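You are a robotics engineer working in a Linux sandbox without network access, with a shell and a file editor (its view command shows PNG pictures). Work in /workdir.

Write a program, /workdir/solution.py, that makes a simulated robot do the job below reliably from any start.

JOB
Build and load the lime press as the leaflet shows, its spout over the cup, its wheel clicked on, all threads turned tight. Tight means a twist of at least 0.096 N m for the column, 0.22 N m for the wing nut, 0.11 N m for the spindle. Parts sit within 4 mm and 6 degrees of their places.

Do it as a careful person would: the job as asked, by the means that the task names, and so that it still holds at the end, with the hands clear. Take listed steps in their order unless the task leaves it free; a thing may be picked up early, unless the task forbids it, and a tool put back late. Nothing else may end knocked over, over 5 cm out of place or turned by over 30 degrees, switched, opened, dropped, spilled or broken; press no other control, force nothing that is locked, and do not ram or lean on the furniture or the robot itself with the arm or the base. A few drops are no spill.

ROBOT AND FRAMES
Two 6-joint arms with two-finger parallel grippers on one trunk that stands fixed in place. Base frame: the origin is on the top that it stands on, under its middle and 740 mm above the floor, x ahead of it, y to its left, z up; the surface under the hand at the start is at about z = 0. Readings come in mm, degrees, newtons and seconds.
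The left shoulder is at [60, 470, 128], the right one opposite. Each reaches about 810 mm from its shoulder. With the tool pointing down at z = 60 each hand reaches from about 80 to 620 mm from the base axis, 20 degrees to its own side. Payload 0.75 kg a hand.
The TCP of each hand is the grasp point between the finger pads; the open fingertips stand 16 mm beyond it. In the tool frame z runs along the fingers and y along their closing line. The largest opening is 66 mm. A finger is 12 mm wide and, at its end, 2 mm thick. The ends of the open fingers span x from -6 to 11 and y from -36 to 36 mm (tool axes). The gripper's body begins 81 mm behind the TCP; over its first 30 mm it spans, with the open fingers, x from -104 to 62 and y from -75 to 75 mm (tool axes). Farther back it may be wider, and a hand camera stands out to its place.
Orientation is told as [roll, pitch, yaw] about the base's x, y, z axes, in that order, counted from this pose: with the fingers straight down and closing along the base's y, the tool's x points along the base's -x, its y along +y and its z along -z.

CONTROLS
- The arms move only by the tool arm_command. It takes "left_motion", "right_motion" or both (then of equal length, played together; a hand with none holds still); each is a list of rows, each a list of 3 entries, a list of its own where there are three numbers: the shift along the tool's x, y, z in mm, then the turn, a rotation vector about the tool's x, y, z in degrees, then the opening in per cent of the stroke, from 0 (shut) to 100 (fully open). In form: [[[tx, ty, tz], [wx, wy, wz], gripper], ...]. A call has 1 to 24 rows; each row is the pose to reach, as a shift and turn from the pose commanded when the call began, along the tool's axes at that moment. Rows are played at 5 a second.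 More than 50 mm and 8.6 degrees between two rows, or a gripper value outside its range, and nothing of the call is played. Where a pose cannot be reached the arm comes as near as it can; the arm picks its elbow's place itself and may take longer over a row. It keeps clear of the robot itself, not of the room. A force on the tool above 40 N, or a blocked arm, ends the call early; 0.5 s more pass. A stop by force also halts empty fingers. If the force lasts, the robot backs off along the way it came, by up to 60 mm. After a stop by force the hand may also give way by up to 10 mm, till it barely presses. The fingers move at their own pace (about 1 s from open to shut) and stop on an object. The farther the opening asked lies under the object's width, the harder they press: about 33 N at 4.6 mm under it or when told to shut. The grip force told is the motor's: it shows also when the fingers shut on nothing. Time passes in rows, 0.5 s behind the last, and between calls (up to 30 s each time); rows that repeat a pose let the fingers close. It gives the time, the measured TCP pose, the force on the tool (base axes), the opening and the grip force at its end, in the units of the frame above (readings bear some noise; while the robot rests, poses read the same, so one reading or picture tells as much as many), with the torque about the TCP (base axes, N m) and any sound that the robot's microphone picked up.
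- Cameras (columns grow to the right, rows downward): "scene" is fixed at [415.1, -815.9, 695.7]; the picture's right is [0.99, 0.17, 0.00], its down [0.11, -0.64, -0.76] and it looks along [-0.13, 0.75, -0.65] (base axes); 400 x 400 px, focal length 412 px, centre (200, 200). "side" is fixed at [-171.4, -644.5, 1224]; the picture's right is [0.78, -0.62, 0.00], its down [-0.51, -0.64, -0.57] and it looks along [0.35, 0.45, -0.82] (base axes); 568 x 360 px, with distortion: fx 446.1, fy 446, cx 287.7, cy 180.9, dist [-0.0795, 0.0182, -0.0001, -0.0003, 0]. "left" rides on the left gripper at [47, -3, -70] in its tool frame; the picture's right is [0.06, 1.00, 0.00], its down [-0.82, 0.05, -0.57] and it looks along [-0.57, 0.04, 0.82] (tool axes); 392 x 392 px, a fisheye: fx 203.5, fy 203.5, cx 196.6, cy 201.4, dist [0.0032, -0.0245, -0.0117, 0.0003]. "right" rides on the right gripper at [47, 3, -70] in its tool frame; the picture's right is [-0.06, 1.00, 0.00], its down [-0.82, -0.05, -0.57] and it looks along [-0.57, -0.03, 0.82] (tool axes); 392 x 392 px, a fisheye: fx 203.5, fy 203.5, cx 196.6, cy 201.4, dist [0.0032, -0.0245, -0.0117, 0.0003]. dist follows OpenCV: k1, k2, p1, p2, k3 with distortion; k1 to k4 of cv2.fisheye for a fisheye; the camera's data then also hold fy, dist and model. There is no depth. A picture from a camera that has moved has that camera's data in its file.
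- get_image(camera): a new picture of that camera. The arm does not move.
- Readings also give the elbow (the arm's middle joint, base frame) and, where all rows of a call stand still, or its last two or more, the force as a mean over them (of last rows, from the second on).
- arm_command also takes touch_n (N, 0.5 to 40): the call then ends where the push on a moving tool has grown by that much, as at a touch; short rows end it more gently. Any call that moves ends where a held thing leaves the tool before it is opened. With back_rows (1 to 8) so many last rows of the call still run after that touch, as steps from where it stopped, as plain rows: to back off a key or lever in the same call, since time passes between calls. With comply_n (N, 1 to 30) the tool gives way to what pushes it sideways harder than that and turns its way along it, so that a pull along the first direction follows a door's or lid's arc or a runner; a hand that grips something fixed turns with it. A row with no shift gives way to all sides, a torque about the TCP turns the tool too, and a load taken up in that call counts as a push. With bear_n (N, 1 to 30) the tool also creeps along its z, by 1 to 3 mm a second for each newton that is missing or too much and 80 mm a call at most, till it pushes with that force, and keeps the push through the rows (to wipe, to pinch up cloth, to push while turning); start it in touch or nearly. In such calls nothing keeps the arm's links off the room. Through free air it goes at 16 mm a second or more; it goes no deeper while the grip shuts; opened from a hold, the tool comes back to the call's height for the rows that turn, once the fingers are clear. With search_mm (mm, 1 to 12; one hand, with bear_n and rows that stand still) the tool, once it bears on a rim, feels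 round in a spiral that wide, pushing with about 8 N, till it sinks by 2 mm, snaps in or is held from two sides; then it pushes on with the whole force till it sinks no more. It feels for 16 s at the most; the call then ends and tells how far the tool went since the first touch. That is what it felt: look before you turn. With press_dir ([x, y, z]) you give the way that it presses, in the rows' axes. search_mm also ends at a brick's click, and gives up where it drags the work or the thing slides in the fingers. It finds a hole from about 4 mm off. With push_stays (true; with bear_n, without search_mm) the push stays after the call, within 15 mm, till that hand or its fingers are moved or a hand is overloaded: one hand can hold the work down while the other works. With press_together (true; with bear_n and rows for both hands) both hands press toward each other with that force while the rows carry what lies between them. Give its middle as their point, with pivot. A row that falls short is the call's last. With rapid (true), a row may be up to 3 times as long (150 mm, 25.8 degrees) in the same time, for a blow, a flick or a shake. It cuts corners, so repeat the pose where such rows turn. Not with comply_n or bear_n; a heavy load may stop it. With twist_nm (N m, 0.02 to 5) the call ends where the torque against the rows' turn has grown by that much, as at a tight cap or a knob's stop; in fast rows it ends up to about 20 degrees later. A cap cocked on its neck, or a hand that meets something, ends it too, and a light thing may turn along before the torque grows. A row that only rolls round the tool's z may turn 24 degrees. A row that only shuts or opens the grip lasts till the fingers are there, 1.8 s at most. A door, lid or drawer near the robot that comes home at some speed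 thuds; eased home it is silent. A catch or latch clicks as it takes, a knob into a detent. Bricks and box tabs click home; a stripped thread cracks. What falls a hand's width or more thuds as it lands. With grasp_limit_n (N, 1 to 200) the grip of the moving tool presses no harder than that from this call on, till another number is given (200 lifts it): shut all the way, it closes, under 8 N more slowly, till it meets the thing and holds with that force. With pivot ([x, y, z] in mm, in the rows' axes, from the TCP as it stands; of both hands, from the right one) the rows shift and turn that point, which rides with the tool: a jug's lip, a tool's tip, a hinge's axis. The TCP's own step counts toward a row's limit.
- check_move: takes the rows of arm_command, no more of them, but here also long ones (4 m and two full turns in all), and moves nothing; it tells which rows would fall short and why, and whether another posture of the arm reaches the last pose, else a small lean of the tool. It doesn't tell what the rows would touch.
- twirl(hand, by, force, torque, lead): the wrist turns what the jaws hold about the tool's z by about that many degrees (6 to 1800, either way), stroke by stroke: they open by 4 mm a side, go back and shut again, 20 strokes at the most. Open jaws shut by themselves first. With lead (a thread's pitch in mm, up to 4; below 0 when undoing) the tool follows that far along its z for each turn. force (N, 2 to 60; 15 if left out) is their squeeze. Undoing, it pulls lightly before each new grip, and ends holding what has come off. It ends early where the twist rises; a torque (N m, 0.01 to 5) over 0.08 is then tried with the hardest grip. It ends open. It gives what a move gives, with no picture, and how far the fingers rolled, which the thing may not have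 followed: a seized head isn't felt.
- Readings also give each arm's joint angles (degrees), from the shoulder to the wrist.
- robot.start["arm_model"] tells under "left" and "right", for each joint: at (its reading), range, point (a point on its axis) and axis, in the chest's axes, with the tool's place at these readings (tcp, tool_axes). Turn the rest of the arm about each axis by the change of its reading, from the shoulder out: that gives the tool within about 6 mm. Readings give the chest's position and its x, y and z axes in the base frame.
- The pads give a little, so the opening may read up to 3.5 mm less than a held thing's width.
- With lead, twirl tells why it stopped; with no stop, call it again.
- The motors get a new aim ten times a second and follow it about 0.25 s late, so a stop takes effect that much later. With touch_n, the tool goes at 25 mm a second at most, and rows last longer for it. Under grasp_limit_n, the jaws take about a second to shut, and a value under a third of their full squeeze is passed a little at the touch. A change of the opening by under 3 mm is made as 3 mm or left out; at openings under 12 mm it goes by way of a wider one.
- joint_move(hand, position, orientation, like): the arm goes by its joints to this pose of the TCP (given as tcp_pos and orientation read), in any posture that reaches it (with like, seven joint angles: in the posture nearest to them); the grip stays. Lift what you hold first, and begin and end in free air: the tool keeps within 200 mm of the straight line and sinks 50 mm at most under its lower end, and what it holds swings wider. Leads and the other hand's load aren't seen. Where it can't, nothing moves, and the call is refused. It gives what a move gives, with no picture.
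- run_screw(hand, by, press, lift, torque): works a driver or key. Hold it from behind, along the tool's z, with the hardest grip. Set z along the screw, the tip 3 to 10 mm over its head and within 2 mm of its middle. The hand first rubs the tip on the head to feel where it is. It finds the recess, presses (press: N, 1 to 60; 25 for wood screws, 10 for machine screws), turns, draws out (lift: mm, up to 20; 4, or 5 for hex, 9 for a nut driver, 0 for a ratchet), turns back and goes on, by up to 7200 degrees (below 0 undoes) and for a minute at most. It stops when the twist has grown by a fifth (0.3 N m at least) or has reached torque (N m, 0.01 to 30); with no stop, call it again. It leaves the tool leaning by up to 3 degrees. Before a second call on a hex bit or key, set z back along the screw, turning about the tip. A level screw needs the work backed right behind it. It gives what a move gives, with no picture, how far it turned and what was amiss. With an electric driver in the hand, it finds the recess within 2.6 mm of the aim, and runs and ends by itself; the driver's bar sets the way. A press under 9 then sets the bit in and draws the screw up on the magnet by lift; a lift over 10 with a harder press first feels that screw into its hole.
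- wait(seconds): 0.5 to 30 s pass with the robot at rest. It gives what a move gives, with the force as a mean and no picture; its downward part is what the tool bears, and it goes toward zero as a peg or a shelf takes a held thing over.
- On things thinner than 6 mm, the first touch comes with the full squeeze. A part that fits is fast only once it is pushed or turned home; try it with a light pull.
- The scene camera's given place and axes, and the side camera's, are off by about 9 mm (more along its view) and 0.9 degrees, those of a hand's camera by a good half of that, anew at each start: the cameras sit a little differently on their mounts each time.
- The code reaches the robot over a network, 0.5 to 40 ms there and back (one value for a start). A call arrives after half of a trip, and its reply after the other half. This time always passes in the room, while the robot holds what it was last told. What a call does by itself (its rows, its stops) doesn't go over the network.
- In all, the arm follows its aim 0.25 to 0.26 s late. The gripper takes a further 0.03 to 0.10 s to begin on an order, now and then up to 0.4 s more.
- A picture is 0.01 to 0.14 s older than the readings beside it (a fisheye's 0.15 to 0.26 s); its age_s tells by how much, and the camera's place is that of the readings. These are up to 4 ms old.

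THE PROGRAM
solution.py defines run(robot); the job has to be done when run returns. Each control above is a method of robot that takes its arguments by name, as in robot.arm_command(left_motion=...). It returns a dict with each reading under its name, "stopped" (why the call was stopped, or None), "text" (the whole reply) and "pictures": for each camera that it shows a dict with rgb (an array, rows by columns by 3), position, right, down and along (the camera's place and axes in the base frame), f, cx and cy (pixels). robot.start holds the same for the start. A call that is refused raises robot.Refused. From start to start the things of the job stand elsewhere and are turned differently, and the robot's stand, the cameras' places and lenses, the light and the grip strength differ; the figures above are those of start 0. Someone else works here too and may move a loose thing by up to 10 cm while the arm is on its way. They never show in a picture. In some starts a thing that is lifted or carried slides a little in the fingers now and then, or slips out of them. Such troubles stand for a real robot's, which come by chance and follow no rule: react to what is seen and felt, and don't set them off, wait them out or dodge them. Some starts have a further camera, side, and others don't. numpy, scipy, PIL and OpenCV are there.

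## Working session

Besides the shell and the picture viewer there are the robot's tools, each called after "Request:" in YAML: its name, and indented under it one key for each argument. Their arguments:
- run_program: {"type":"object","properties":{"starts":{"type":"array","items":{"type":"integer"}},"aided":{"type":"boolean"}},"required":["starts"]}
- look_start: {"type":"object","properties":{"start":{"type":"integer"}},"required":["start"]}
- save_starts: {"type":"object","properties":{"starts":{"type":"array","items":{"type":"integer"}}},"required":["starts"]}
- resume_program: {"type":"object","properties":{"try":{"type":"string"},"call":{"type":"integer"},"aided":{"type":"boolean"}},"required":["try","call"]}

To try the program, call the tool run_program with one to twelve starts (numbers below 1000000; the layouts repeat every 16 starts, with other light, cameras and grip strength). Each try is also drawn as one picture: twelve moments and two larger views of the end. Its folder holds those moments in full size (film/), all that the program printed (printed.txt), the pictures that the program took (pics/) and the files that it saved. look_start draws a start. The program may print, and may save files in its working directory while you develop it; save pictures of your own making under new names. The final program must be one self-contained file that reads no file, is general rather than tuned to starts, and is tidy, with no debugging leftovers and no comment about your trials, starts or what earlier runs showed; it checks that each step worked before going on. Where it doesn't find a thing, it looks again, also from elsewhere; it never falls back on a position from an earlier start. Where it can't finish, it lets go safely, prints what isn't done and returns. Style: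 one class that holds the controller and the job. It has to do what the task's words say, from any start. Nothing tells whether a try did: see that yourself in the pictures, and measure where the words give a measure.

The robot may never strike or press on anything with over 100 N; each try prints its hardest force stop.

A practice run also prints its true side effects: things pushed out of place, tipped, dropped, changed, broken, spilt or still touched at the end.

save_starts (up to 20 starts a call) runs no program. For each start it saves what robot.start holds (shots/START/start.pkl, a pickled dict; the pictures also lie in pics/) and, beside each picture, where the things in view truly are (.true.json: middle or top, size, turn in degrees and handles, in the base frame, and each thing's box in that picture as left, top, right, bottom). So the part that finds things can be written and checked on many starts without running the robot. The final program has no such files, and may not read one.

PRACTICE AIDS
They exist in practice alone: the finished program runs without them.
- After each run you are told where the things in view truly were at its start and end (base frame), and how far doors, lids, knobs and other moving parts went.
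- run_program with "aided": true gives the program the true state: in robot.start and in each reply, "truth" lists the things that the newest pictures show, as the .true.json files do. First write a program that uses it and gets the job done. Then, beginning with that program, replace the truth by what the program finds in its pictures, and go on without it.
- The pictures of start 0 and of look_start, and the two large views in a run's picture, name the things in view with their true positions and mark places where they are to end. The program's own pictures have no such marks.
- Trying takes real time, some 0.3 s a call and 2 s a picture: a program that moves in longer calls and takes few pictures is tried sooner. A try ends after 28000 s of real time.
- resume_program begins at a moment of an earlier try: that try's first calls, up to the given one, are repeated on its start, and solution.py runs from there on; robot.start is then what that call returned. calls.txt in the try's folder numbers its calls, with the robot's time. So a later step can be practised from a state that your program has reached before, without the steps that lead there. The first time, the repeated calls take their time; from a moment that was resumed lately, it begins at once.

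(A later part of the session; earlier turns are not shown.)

```bash
cd /workdir; for s in 1 5 12; do grep -A9 "wind spindle" runs/030_start$s/printed.txt | grep -v sight | cut -c1-150; done; grep -A6 "wind column" runs/030_start{3,5}/printed.txt | cut -c1-170 | cut -d- -f2-
```

```text
  wind spindle right lean 9.2 start -90 friction 0.06
  stroke 0 w 28.6 pull [-0.6 -1.1  0.3] gone 179 total 179 M 0.08 w 28.6 [-0.4  0.6  1. ] ([25.0, 7.0, 213.0], -113.0, 18)
  [1093 1478s] heard: thud, thud / stops so far: 2, the hardest at 42 N
the spindle is not on its thread.
  measure spindle [367.2 -20.7 200.7] [-0.24, 0.0, 0.97] support 0.29 colour 0.48
  measure spindle [81.5 95.6 12. ] [-0.93, 0.34, 0.16] support 0.03 colour 0.19
  measure spindle [289.   64.3  15.4] [-1.0, 0.04, -0.06] support -0.14 colour 0.17
  [1141 1541s] left hand out of reach, approached as far as the arm can: row 6 (row 6: the arm would meet the robot's body; short by 6.0 mm and 8.0 de
  measure spindle [ 74.  104.1  22.1] [0.88, -0.45, 0.16] support 0.28 colour 0.36
  measure spindle [ 63.3 103.3  12.2] [0.88, -0.46, 0.16] support 0.50 colour 0.46
--
  wind spindle right lean 8.6 start -90 friction 0.04
  stroke 0 w 28.3 pull [-1.1 -0.9  1.2] gone 179 total 179 M 0.06 w 28.6 [ 0.7 -2.2 -0.4] ([23.0, 0.0, 209.0], -145.0, 0)
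  stroke 1 w 28.6 pull [-0.8 -0.4  2.6] gone 179 total 359 M 0.07 w 28.1 [-0.3 -1.6  3.7] ([23.0, 0.0, 206.0], 28.0, 0)
  stroke 2 w 28.3 pull [-0.3 -0.5  1.5] gone 179 total 538 M 0.05 w 28.1 [-1.2 -0.2  0.6] ([23.0, 0.0, 204.0], -152.0, 0)
  stroke 3 w 28.1 pull [-0.4 -1.8 -0.3] gone 180 total 718 M 0.03 w 28.1 [-0.4 -2.1 -2.1] ([23.0, 0.0, 201.0], 27.0, 0)
  stroke 4 w 28.3 pull [0.1 0.6 2.5] gone 180 total 897 M 0.08 w 28.3 [0.  0.6 1.4] ([23.0, 0.0, 199.0], -154.0, 0)
  stroke 5 w 28.1 pull [0.4 0.5 0.2] gone 179 total 1077 M 0.08 w 28.3 [ 1.1 -0.2 -0.3] ([23.0, 0.0, 196.0], 25.0, 0)
  wind spindle left lean 11.4 start -90 friction 0.04
  stroke 0 w 28.2 pull [-0.5  0.9 -0. ] gone 179 total 179 M 0.04 w 28.5 [-2.7 -0.7 -0.3] ([23.0, -0.6, 208.0], 99.0, 0)
  stroke 1 w 28.2 pull [ 0.7 -0.1  0.2] gone 180 total 359 M 0.09 w 28.8 [-1.9 -1.4  0.5] ([23.0, -0.6, 206.0], -83.0, 0)
  stroke 2 w 28.8 pull [-0.8  1.1  1.5] gone 179 total 538 M 0.13 w 28.8 [-2.7  0.2  0.3] ([23.0, -0.6, 203.0], 96.0, 0)
  stroke 3 w 29.1 pull [-0.5  1.2  2.3] gone 179 total 717 M 0.07 w 28.5 [-3.5 -0.4  2.2] ([23.0, -0.6, 201.0], -82.0, 0)
  stroke 4 w 27.6 pull [ 1.  -1.7  0.5] gone 179 total 896 M 0.07 w 27.9 [ 0.8 -1.5  0.4] ([23.0, -0.6, 198.0], 100.0, 0)
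  stroke 5 w 28.8 pull [ 0.4 -0.2  0.4] gone 180 total 1076 M 0.09 w 28.5 [ 1.2  0.4 -1.6] ([23.0, -0.6, 196.0], -82.0, 0)
  wind spindle right lean 3.7 start -90 friction 0.03
  stroke 0 w 27.6 pull [-1.4 -2.8  0.4] gone 179 total 179 M 0.12 w 27.4 [ 3.4 -5.7 -1.3] ([23.0, 1.6, 208.0], 124.0, 0)
  stroke 1 w 27.4 pull [-2.7 -4.6  2. ] gone 179 total 359 M 0.14 w 27.4 [  5.9 -10.   -0.1] ([23.0, 0.6, 206.0], -58.0, 0)
  stroke 2 w 27.4 pull [-2.4 -4.  -0.1] gone 179 total 537 M 0.10 w 27.4 [ 3.7 -7.4 -2.1] ([23.0, 0.6, 203.0], 123.0, 0)
  stroke 3 w 27.3 pull [-1.4 -2.8 -0.9] gone 179 total 717 M 0.13 w 27.3 [ 2.9 -5.3 -2.9] ([23.0, 0.6, 201.0], -58.0, 0)
  stroke 4 w 27.3 pull [-2.  -5.  -1.2] gone 179 total 896 M 0.11 w 27.3 [ 4.1 -8.7 -3.4] ([23.0, 0.6, 198.0], 123.0, 0)
  stroke 5 w 27.3 pull [-3.  -4.9 -0.4] gone 179 total 1075 M 0.14 w 27.3 [ 4.1 -8.9 -1.9] ([23.0, 0.6, 196.0], -57.0, 0)
90 friction 0.06
  stroke 0 w 18.2 pull [-0.5 -0.3  0.4] gone 179 total 179 M 0.09 w 18.2 [-1.1 -0.9 -0.1] ([23.0, 70.0, 106.0], 118.0, 0)
  stroke 1 w 18.2 pull [ 1.1 -1.5 -0.1] gone 179 total 359 M 0.05 w 18.2 [-0.3 -1.9 -0.7] ([23.0, 70.0, 105.0], -62.0, 0)
  stroke 2 w 18.2 pull [ 0.1 -0.2 -0.1] gone 179 total 538 M 0.08 w 18.2 [-0.5 -1.3 -0.9] ([23.0, 70.0, 105.0], 118.0, 0)
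  stroke 3 w 18.2 pull [ 0.  -0.6  0.2] gone 179 total 717 M 0.11 w 18.2 [ 0.6 -0.2 -0.1] ([23.0, 70.0, 104.0], -61.0, 0)
  stroke 4 w 18.2 pull [-0.6  1.4 -0.6] gone 179 total 897 M 0.04 w 18.2 [-2.9 -0.8 -1.1] ([23.0, 70.0, 104.0], 119.0, 0)
  stroke 5 w 18.2 pull [-0.2  0.4 -0.5] gone 179 total 1075 M 0.09 w 18.2 [-0.9 -0.4 -1. ] ([23.0, 70.0, 103.0], -60.0, 0)
-
90 friction 0.06
  stroke 0 w 18.2 pull [0.1 0.5 0.5] gone 179 total 179 M 0.08 w 18.2 [-0.3  1.  -0.2] ([23.0, -70.0, 106.0], 115.0, 0)
  stroke 1 w 18.2 pull [ 0.1  0.3 -4.7] gone 179 total 359 M 0.02 w 18.2 [-2.3  2.  -5.6] ([23.0, -70.0, 105.0], -65.0, 0)
  stroke 2 w 18.2 pull [-1.3  0.8 -1.1] gone 180 total 539 M 0.03 w 18.2 [-2.2  1.5 -1.8] ([23.0, -70.0, 105.0], 115.0, 0)
  stroke 3 w 18.2 pull [-0.4 -0.7  0.1] gone 179 total 718 M 0.04 w 18.2 [-2.   0.5 -0.5] ([23.0, -70.0, 104.0], -65.0, 0)
  stroke 4 w 18.2 pull [ 0.  -0.  -0.3] gone 179 total 897 M 0.07 w 18.2 [-1.2  0.7 -1. ] ([23.0, -70.0, 103.0], 115.0, 0)
  stroke 5 w 18.2 pull [ 0.7 -0.2  0.1] gone 180 total 1077 M 0.04 w 18.2 [-2.7  2.  -0.8] ([23.0, -70.0, 103.0], -65.0, 0)
-
90 friction 0.05
  stroke 0 w 18.3 pull [-0.8  0.7 -0.1] gone 179 total 179 M 0.03 w 18.3 [-1.1  0.4 -0.6] ([23.0, 70.0, 106.0], 120.0, 0)
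  stroke 1 w 18.3 pull [ 0.2  0.5 -0. ] gone 180 total 358 M 0.08 w 18.3 [-1.3 -0.9 -0.6] ([23.0, 70.0, 105.0], -60.0, 0)
  stroke 2 w 18.3 pull [-1.7  0.2 -0.1] gone 179 total 538 M 0.06 w 18.3 [-1.4  0.4 -0.7] ([23.0, 70.0, 105.0], 120.0, 0)
  stroke 3 w 18.3 pull [ 0.1  1.2 -1.7] gone 179 total 717 M 0.04 w 18.3 [-1.3 -0.2 -2.3] ([23.0, 70.0, 104.0], -59.0, 0)
  stroke 4 w 18.3 pull [-0.3 -0.5  0.2] gone 179 total 896 M 0.03 w 18.3 [-0.5 -1.  -0.4] ([23.0, 70.0, 104.0], 121.0, 0)
  stroke 5 w 18.3 pull [-0.1  0.   0.1] gone 180 total 1075 M 0.06 w 18.3 [-1.6 -1.3 -0.6] ([23.0, 70.0, 103.0], -59.0, 0)
-
90 friction 0.05
  stroke 0 w 18.3 pull [ 0.3 -1.1 -0. ] gone 179 total 179 M 0.05 w 18.3 [-4.4  2.1 -0.7] ([22.0, -70.0, 106.0], 121.0, 0)
  stroke 1 w 18.3 pull [0.  0.2 0. ] gone 180 total 359 M 0.10 w 18.3 [-2.5  1.9 -0.5] ([22.0, -70.0, 105.0], -58.0, 0)
  stroke 2 w 18.3 pull [ 0.5 -0.   0.5] gone 179 total 538 M 0.02 w 18.3 [-2.2  2.3  0. ] ([22.0, -70.0, 105.0], 124.0, 0)
  stroke 3 w 18.3 pull [-0.1  0.  -0. ] gone 180 total 718 M 0.06 w 18.3 [-2.9  1.9 -0.7] ([22.0, -70.0, 104.0], -55.0, 0)
  stroke 4 w 18.3 pull [-0.7  0.4 -2.5] gone 180 total 897 M 0.05 w 18.3 [-1.3  1.  -2.8] ([22.0, -70.0, 104.0], 126.0, 0)
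  stroke 5 w 18.3 pull [-1.5 -1.5 -0.1] gone 179 total 1077 M 0.07 w 18.3 [-3.9  0.5 -0.6] ([22.0, -70.0, 103.0], -49.0, 0)
```

```bash
cd /workdir; wc -l src/*.py; cat build.sh; cat ex_full.py; cat src/a_geom.py src/b_vision.py
```

```text
   148 src/a_geom.py
   266 src/b_vision.py
   177 src/c_parts.py
   303 src/d_search.py
   218 src/m_motion.py
   133 src/n_sight.py
    42 src/o_stock.py
   275 src/p_hand.py
   154 src/q_set.py
   144 src/r_turn.py
    91 src/s_job.py
    62 src/x_dbg.py
     4 src/z_run.py
  2017 total
#!/bin/bash
# build.sh [experiment file [try:call ...]]
cd /workdir; if [ -n "$1" ]; then cat src/[a-w]_*.py src/x_dbg.py $1 > solution.py; else cat src/[a-w]_*.py src/z_*.py > solution.py; fi
for a in "${@:2}"; do python3 -c "
import pickle,base64
t,n='$a'.split(':'); n=int(n); T=float([l for l in open('runs/%s/calls.txt'%t) if l.split()[:1]==[str(n)]][0].split()[1])
print('RESUME.append((%r,%d,%r))'%(T,n,base64.b64encode(pickle.load(open('runs/%s/states.pkl'%t,'rb'))[n])))" >> solution.py; done
python3 -m py_compile solution.py
def experiment(c):
    if not c.parts: c.prepare(); mark(c)
    try:
        for f,p,s in c.steps():
            if not getattr(p,'done',0):
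                c.carry_out(f,p,s); p.done=1; print('TRUE',p.kind,near_truth(c,p),tr('base')); mark(c,p.kind)
        out='ALL DONE'
    except Trouble as e: out='FAILED %s'%e
    finally: c.withdraw()
    print(' '*700); print(out)
"""Builds and loads the lime press with two arms, guided by the hand cameras."""
import contextlib
import itertools
from types import SimpleNamespace as Data

import cv2
import numpy as np
from scipy.spatial import ConvexHull

HANDS = ("left", "right")
OPEN = 66.0
DEBUG = True
X, Y, Z = np.eye(3)


# ---------------------------------------------------------------- poses (4 x 4, mm, degrees)

def unit(v):
    v = np.asarray(v, float)
    return v / (np.linalg.norm(v, axis=-1, keepdims=True) + 1e-12)


def norm(v):
    return float(np.linalg.norm(v))


def turn(vector):
    return cv2.Rodrigues(np.radians(np.asarray(vector, float)))[0]


def turn_vector(rotation):
    return np.degrees(cv2.Rodrigues(np.ascontiguousarray(rotation))[0].ravel())


def turn_onto(a, b):
    """The shortest turn that takes direction a to direction b."""
    axis = np.cross(a, b)
    return turn(unit(axis) * np.degrees(np.arctan2(norm(axis), np.dot(a, b))))


def angle(a, b):
    return float(np.degrees(np.arctan2(norm(np.cross(a, b)), np.dot(a, b))))


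def heading(v):
    return float(np.degrees(np.arctan2(v[1], v[0])))


def wrap(degrees, period=360):
    return (degrees + period / 2) % period - period / 2


def pose(position=(0, 0, 0), rotation=np.eye(3)):
    result = np.eye(4)
    result[:3, :3], result[:3, 3] = rotation, position
    return result


def inverse(frame):
    return pose(-frame[:3, :3].T @ frame[:3, 3], frame[:3, :3].T)


def place(frame, points):
    return np.asarray(points, float) @ frame[:3, :3].T + frame[:3, 3]


def moved(frame, shift):
    return pose(frame[:3, 3] + shift, frame[:3, :3])


def nudged(frame, step):
    """The frame shifted by step[:3] and turned about its origin by step[3:], in outer axes."""
    return pose(frame[:3, 3] + step[:3], turn(step[3:]) @ frame[:3, :3])


def difference(frame, other):
    """The step that nudges other onto frame."""
    return np.r_[frame[:3, 3] - other[:3, 3], turn_vector(frame[:3, :3] @ other[:3, :3].T)]


def swung(frame, centre, vector):
    rotation = turn(vector)
    return pose(centre + rotation @ (frame[:3, 3] - centre), rotation @ frame[:3, :3])


DOWN = np.diag([-1.0, 1.0, -1.0])


def tool_axes(yaw, lean=0.0):
    """Fingers down and closing level; a positive lean points them forward, away from the camera."""
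    return turn(Z * yaw) @ turn(-Y * lean) @ DOWN


# ---------------------------------------------------------------- the arms

UPPER_ARM, FOREARM, HAND_LENGTH = np.array([60.0, 0.0, 300.0]), 300.3, 199.8
WRIST_TO_TOOL = np.array([[0.0, 0.0, 1.0], [0.0, 1.0, 0.0], [-1.0, 0.0, 0.0]])
JOINT_PLAY = np.array([0.27, 0.55, 0.52, 0.2, 0.22, 0.36])
JOINT_LIMITS = np.array([[-170, -98, 24, -120, 18, -168], [170, 66, 172, 120, 121, 168]])


def arm_frames(shoulder, q):
    """Elbow, wrist, joint axes and tool pose for six joint angles (counted as on the right arm)."""
    waist = turn(Z * q[0])
    upper = waist @ turn(Y * q[1])
    fore = upper @ turn(Y * (q[2] - 90))
    rolled = fore @ turn(X * q[3])
    hand = rolled @ turn(Y * q[4])
    elbow = shoulder + upper @ UPPER_ARM
    wrist = elbow + fore[:, 0] * FOREARM
    axes = np.array([Z, waist[:, 1], waist[:, 1], fore[:, 0], rolled[:, 1], hand[:, 0]])
    return elbow, wrist, axes, pose(wrist + hand[:, 0] * HAND_LENGTH, hand @ turn(X * q[5]) @ WRIST_TO_TOOL)


def forward(shoulder, q):
    return arm_frames(shoulder, q)[3]


def joints_for(shoulder, tool):
    """Joint angles for a tool pose; beyond the reach the arm comes out straight."""
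    wrist = tool[:3, 3] - HAND_LENGTH * tool[:3, 2] - shoulder
    upper, bend = norm(UPPER_ARM), np.degrees(np.arctan2(UPPER_ARM[0], UPPER_ARM[2]))
    span = np.clip(norm(wrist), 20, upper + FOREARM - 1e-6)
    at_shoulder = np.degrees(np.arccos((upper ** 2 + span ** 2 - FOREARM ** 2) / (2 * upper * span)))
    at_elbow = np.degrees(np.arccos((upper ** 2 + FOREARM ** 2 - span ** 2) / (2 * upper * FOREARM)))
    q = [heading(wrist), angle(wrist, Z) - at_shoulder - bend, 180 - at_elbow + bend]
    m = (turn(Z * q[0]) @ turn(Y * (q[1] + q[2] - 90))).T @ tool[:3, :3] @ WRIST_TO_TOOL.T
    hand = [np.arctan2(m[1, 0], -m[2, 0]), np.arccos(np.clip(m[0, 0], -1, 1)), np.arctan2(m[0, 1], m[0, 2])]
    return np.r_[q, np.degrees(hand)]


def reach_to_spare(shoulder, tool):
    """How far a pose is from the end of the arm's reach (mm) or of a joint's range (degrees)."""
    q = joints_for(shoulder, tool)
    stretch = 603 - norm(tool[:3, 3] - HAND_LENGTH * tool[:3, 2] - shoulder)
    return min(stretch, np.delete(q - JOINT_LIMITS[0], 2).min(), (JOINT_LIMITS[1] - q).min())


def sag(shoulder, q):
    """How far the command has to lead each joint to carry the arm's own weight."""
    elbow, wrist, axes, tool = arm_frames(shoulder, q)
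    hand = place(tool, [-10, 0, -110])

    def lever(joint, pivot, mass):
        return axes[joint] @ np.cross(mass - pivot, -Z) / 300

    return -np.array([0, 0.2 * lever(1, shoulder, elbow) + 0.42 * lever(1, shoulder, hand),
                      0.52 * lever(2, elbow, hand), lever(3, wrist, hand), 0.75 * lever(4, wrist, hand), 0])


# ---------------------------------------------------------------- solids and their outlines

def circle(radius, z, centre=(0, 0), count=40):
    a = np.linspace(0, 2 * np.pi, count, endpoint=False)
    return np.c_[centre[0] + radius * np.cos(a), centre[1] + radius * np.sin(a), np.full(count, float(z))]


def solid(*corners):
    corners = np.vstack(corners).astype(float)
    faces = np.unique(np.round(ConvexHull(corners).equations, 5), axis=0)
    return Data(corners=corners, centre=corners.mean(0), faces=faces, low=corners.min(0), high=corners.max(0),
                hollow=None)


def cylinder(radius, low, high, centre=(0, 0)):
    count = 40 if radius > 12 else 24
    radius *= 1 + 3.3 / count ** 2
    return solid(circle(radius, low, centre, count), circle(radius, high, centre, count))


def box(xs, ys, zs):
    return solid(list(itertools.product(xs, ys, zs)))


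def hull(corners, eye):
    """Those corners that make the outline of a convex solid, in order."""
    rays = unit(corners - eye)
    mean = unit(rays.mean(0))
    for _ in range(20):
        worst = np.argmin(rays @ mean)
        if rays[worst] @ mean > 0.05:
            break
        mean = unit(mean + 0.2 * rays[worst])
    local = rays @ turn_onto(Z, mean + 1e-6 * X)
    flat = local[:, :2] / np.maximum(local[:, 2:], 0.01)
    return corners[cv2.convexHull(flat.astype(np.float32), returnPoints=False).ravel()]


def line_edges(chain, inside, eye, closed=True, spacing=0.011):
    """Samples along a chain of points, each as (point, point further on, point on the inner side)."""
    chain = np.vstack([chain, chain[:1]]) if closed else np.asarray(chain, float)
    run = np.r_[0, np.cumsum(np.linalg.norm(np.diff(unit(chain - eye), axis=0), axis=1) + 1e-9)]
    count = max(3, int(run[-1] / spacing))
    at = (np.arange(count) + 0.5) * run[-1] / count
    piece = np.searchsorted(run, at) - 1
    along = chain[piece + 1] - chain[piece]
    points = chain[piece] + along * ((at - run[piece]) / (run[piece + 1] - run[piece]))[:, None]
    return np.stack([points, points + 0.3 * unit(along), points + 0.3 * unit(inside - points)], 1)


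def hidden(points, eye, body):
    """Whether the solid lies between the eye and each point."""
    start = body.faces[:, :3] @ eye + body.faces[:, 3] + 0.15
    slope = (points - eye) @ body.faces[:, :3].T
    cross = -start / np.where(np.abs(slope) < 1e-9, 1e-9, slope)
    enter = np.where(slope < 0, cross, 0).max(1)
    leave = np.where(slope >= 0, cross, 1).min(1)
    return enter < leave


def gleam(form, eye, up, spacing=0.011):
    """The edges of the bands in which a round steel shape mirrors what is above it, and so looks grey."""
    pieces = []
    for body in form.solids:
        normal, ray = unit(body.corners * [1, 1, 0]), unit(body.corners - eye)
        facing = (ray * normal).sum(1, keepdims=True)
        lit = body.corners[(facing[:, 0] < 0.1) & ((ray - 2 * facing * normal) @ up > -0.1)]
        lit = lit if len(lit) > 3 else body.corners
        edges = line_edges(hull(lit, eye), lit.mean(0), eye, spacing=spacing)
        for other in form.solids:
            if other is not body:
                edges = edges[~hidden(edges[:, 0], eye, other)]
        pieces.append(edges)
    return np.vstack(pieces)


def outline(form, eye, spacing=0.011):
    """The visible edges of a shape: the outlines of its solids, its upper rims and the floor of its hollow."""
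    pieces = []
    for body in form.solids:
        edges = line_edges(hull(body.corners, eye), body.centre, eye, spacing=spacing)
        for other in form.solids:
            if other is not body:
                edges = edges[~hidden(edges[:, 0], eye, other)]
        pieces.append(edges)
    for rim in form.rims:
        if eye[2] - rim[0, 2] > 0.15 * norm(eye - rim.mean(0)):
            edges = line_edges(rim, rim.mean(0), eye, spacing=spacing)
            for body in form.solids:
                edges = edges[~hidden(edges[:, 0] + Z * 0.1, eye, body)]
            on_outline = np.linalg.norm(edges[:, None, 0] - np.vstack(pieces)[:, 0], axis=2).min(1, initial=99.0)
            pieces.append(edges[on_outline > 0.55 * spacing * norm(eye - rim.mean(0))])
    if form.hollow and eye[2] > form.hollow[2] + 10:
        radius, floor, top = form.hollow
        edges = line_edges(circle(radius, floor), Z * floor, eye, spacing=spacing)
        at_top = edges[:, 0] + (eye - edges[:, 0]) * (top - floor) / (eye[2] - floor)
        pieces.append(edges[np.hypot(*at_top[:, :2].T) < radius - 1.5])
    return np.vstack(pieces)


# ---------------------------------------------------------------- pictures

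def to_pixels(lens, points):
    """Pixels of points given in the axes of a fisheye camera."""
    off_axis = np.hypot(points[..., 0], points[..., 1]) + 1e-9
    theta = np.minimum(np.arctan2(off_axis, points[..., 2]), 1.35)
    k, t = lens.dist, theta * theta
    scale = lens.f * theta * (1 + t * (k[0] + t * (k[1] + t * (k[2] + t * k[3])))) / off_axis
    return points[..., :2] * scale[..., None] + lens.centre


def pixel_rays(lens, pixels):
    flat = (np.asarray(pixels, float) - lens.centre) / lens.f
    radius = np.linalg.norm(flat, axis=-1, keepdims=True) + 1e-9
    k, grid = lens.dist, np.linspace(0, 1.35, 200)
    t = grid * grid
    theta = np.interp(radius, grid * (1 + t * (k[0] + t * (k[1] + t * (k[2] + t * k[3])))), grid)
    return np.concatenate([flat / radius * np.sin(theta), np.cos(theta)], -1)


def project(view, points):
    return to_pixels(view.lens, (points - view.camera[:3, 3]) @ view.camera[:3, :3])


def sample(image, pixels, outside=0):
    flat = np.ascontiguousarray(pixels.reshape(-1, 2), np.float32)
    padded = np.zeros((-(-len(flat) // 1024) * 1024 or 1024, 2), np.float32)
    padded[:len(flat)] = flat
    values = cv2.remap(image, padded.reshape(-1, 1024, 2), None, cv2.INTER_LINEAR, borderValue=outside)
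    return values.reshape(-1, *image.shape[2:])[:len(flat)].reshape(*pixels.shape[:-1], *image.shape[2:])


def paint(mask, lens, seen_at, solids):
    """Marks where solids appear, given their frame in the camera's axes."""
    for body in solids:
        corners = place(seen_at, body.corners)
        if corners[:, 2].max() > 5:
            rim = line_edges(hull(corners, np.zeros(3)), corners.mean(0), np.zeros(3), spacing=0.03)[:, 0]
            cv2.fillPoly(mask, [np.round(to_pixels(lens, rim) * 8).astype(np.int32)], 1, shift=3)
    return mask


def grown(mask, pixels):
    return cv2.dilate(mask, cv2.getStructuringElement(cv2.MORPH_ELLIPSE, (2 * pixels + 1,) * 2))


def edge_hits(lens, image, blocked, edges, reach):
    """Looks across each edge sample for the picture's edge: place, outward normal and weight.

    In an image of one channel only a fall from the inside outward counts.
    """
    pixels = to_pixels(lens, edges)
    at, along = pixels[:, 0], unit(pixels[:, 1] - pixels[:, 0])
    normal = along[:, ::-1] * [1, -1]
    normal *= np.where(((pixels[:, 2] - at) * normal).sum(1) > 0, -1, 1)[:, None]
    steps = np.arange(-np.ceil(2 * reach) - 2, np.ceil(2 * reach) + 2.1) / 2
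    line = at[:, None] + steps[:, None] * normal[:, None]
    profile = sum(sample(image, line + side * along[:, None]) for side in (-1, 0, 1)) / 3
    fall = profile[:, :-2] - profile[:, 2:]
    fall = np.linalg.norm(fall, axis=2) if fall.ndim == 3 else fall
    steps, rows = steps[1:-1], np.arange(len(at))
    peak = (fall[:, 1:-1] >= fall[:, :-2]) & (fall[:, 1:-1] >= fall[:, 2:])
    best = np.argmax(fall[:, 1:-1] * peak * np.exp(-0.7 * (steps[1:-1] / reach) ** 2), 1) + 1
    left, top, right = fall[rows, best - 1], fall[rows, best], fall[rows, best + 1]
    offset = steps[best] + 0.25 * np.clip((right - left) / (2 * top - left - right + 1e-6), -2, 2)
    found = at + normal * offset[:, None]
    seen = (sample(blocked, at, 1) == 0)
    weight = np.clip(top - 0.3, 0, 1) * peak[rows, best - 1] * seen * (sample(blocked, found, 1) == 0)
    return found, normal, weight, seen


def fit(sights, frames_of, information, reaches, start=None):
    """Finds the parameters that lay model edges on picture edges, under a prior around zero.

    Each sight has lens, image, blocked and edges(eye); frames_of(x) gives the model's frame in
    the camera's axes for each of them.
    """
    x = np.zeros(len(information)) if start is None else start.copy()
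    posterior, support, count = information, 0.0, 0
    for reach in reaches:
        frames = frames_of(x)
        shifted = [frames_of(x + 0.01 * axis) for axis in np.eye(len(x))]
        slopes, gaps, weights, seen = [], [], [], []
        for index, (sight, frame) in enumerate(zip(sights, frames)):
            edges = sight.edges(inverse(frame)[:3, 3])
            found, normal, weight, shown = edge_hits(sight.lens, sight.image, sight.blocked, place(frame, edges), reach)
            points = np.array([place(each[index], edges[:, 0]) for each in [frames] + shifted])
            gap = ((to_pixels(sight.lens, points) - found) * normal).sum(2)
            slopes.append((gap[1:] - gap[0]).T * 100)
            gaps.append(gap[0]), weights.append(weight), seen.append(shown)
        slope, gap, weight, seen = np.vstack(slopes), np.hstack(gaps), np.hstack(weights), np.hstack(seen)
        step, noise = np.zeros(len(x)), max(0.9, reach / 2.5)
        for scale in np.geomspace(reach, max(0.45, reach / 6), 6):
            trust = weight / (1 + ((gap + slope @ step) / scale) ** 2) ** 1.5 / noise ** 2
            posterior = information + slope.T @ (slope * trust[:, None])
            step = -np.linalg.solve(posterior, slope.T @ (gap * trust) + information @ x)
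        x = x + step
        count = int(seen.sum())
        support = float((np.minimum(2 * weight, 1) * (np.abs(gap + slope @ step) < 0.8)).sum() / max(count, 1))
    return Data(x=x, information=posterior, support=support, count=count)


def colour_image(rgb):
    return 6 * np.log(cv2.GaussianBlur(rgb.astype(np.float32), (0, 0), 0.7) + 40)


def edge_field(image):
    """Strength and direction of the edges in an image, the direction as a doubled angle."""
    across, down = (cv2.Sobel(image, -1, *order, scale=0.125) for order in ((1, 0), (0, 1)))
    field = np.dstack([(across ** 2 - down ** 2).sum(2), (2 * across * down).sum(2)])
    strength = np.linalg.norm(field, axis=2, keepdims=True) + 1e-6
    return cv2.GaussianBlur(field / strength * np.clip(np.sqrt(strength) - 0.15, 0, 0.8), (0, 0), 0.8)


def red_image(rgb):
    r, g, b = cv2.split(cv2.GaussianBlur(rgb.astype(np.float32), (0, 0), 0.7))
    return 9 * (r - 2 * g + b) / (cv2.GaussianBlur(r, (0, 0), 4) + 80)


def grey_image(rgb):
    red, _, blue = cv2.split(np.log(cv2.GaussianBlur(rgb.astype(np.float32), (0, 0), 0.8) + 10))
    return 8 * (blue - red)


def slope_field(image):
    """The direction in which an image of one channel rises, shortened where it barely does."""
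    image = cv2.GaussianBlur(image, (0, 0), 1.0)
    field = np.dstack([cv2.Sobel(image, -1, *order, scale=0.125) for order in ((1, 0), (0, 1))])
    return field / np.maximum(np.linalg.norm(field, axis=2, keepdims=True), 0.3)


def dark_image(rgb):
    return -colour_image(rgb.max(2))


FINGER_OUTLINE = np.array([[21, 25.7, -45.8], [8.85, 0.2, 14.2], [-1, 0.1, 14.2], [-23.7, 6.1, -49.8]])


def finger_edges(width):
    pieces = []
    for side in (-1, 1):
        corners = (FINGER_OUTLINE + Y * width / 2) * [1, side, 1]
        inside = np.array([4, side * (width / 2 + 3), -8])
        for first, low, high, count in ((0, 0.25, 0.95, 12), (1, 0.15, 0.85, 4), (2, 0.04, 0.7, 12)):
            along = corners[first + 1] - corners[first]
            points = corners[first] + np.linspace(low, high, count)[:, None] * along
            pieces.append(np.stack([points, points + 0.3 * unit(along), points + 0.3 * unit(inside - points)], 1))
    return np.vstack(pieces)


def gripper_mask(lens, mount, width, size):
    """Where the gripper itself, or the rim of the lens, fills a hand camera's picture."""
    mask = np.ones(size, np.uint8)
    cv2.circle(mask, tuple(np.round(lens.centre).astype(int).tolist()), int(1.1 * lens.f), 0, -1)
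    mask[int(lens.centre[1] + 0.58 * lens.f):] = 1
    mask[:2] = mask[:, :2] = mask[:, -2:] = 1
    for side in (-1, 1):
        corners = (FINGER_OUTLINE + Y * width / 2) * [1, side, 1]
        rim = np.vstack([np.linspace(a, b, 8) for a, b in zip(corners, corners[1:])])
        rim = to_pixels(lens, place(inverse(mount), rim))
        far = lens.centre[0] + side * size[1]
        rim = np.vstack([[[far, rim[2, 1] - 12], rim[2] + [side * 25, -8]], rim[2:], [[far, size[0] * 2]]])
        cv2.fillPoly(mask, [np.round(rim).astype(np.int32)], 1)
    return mask
```

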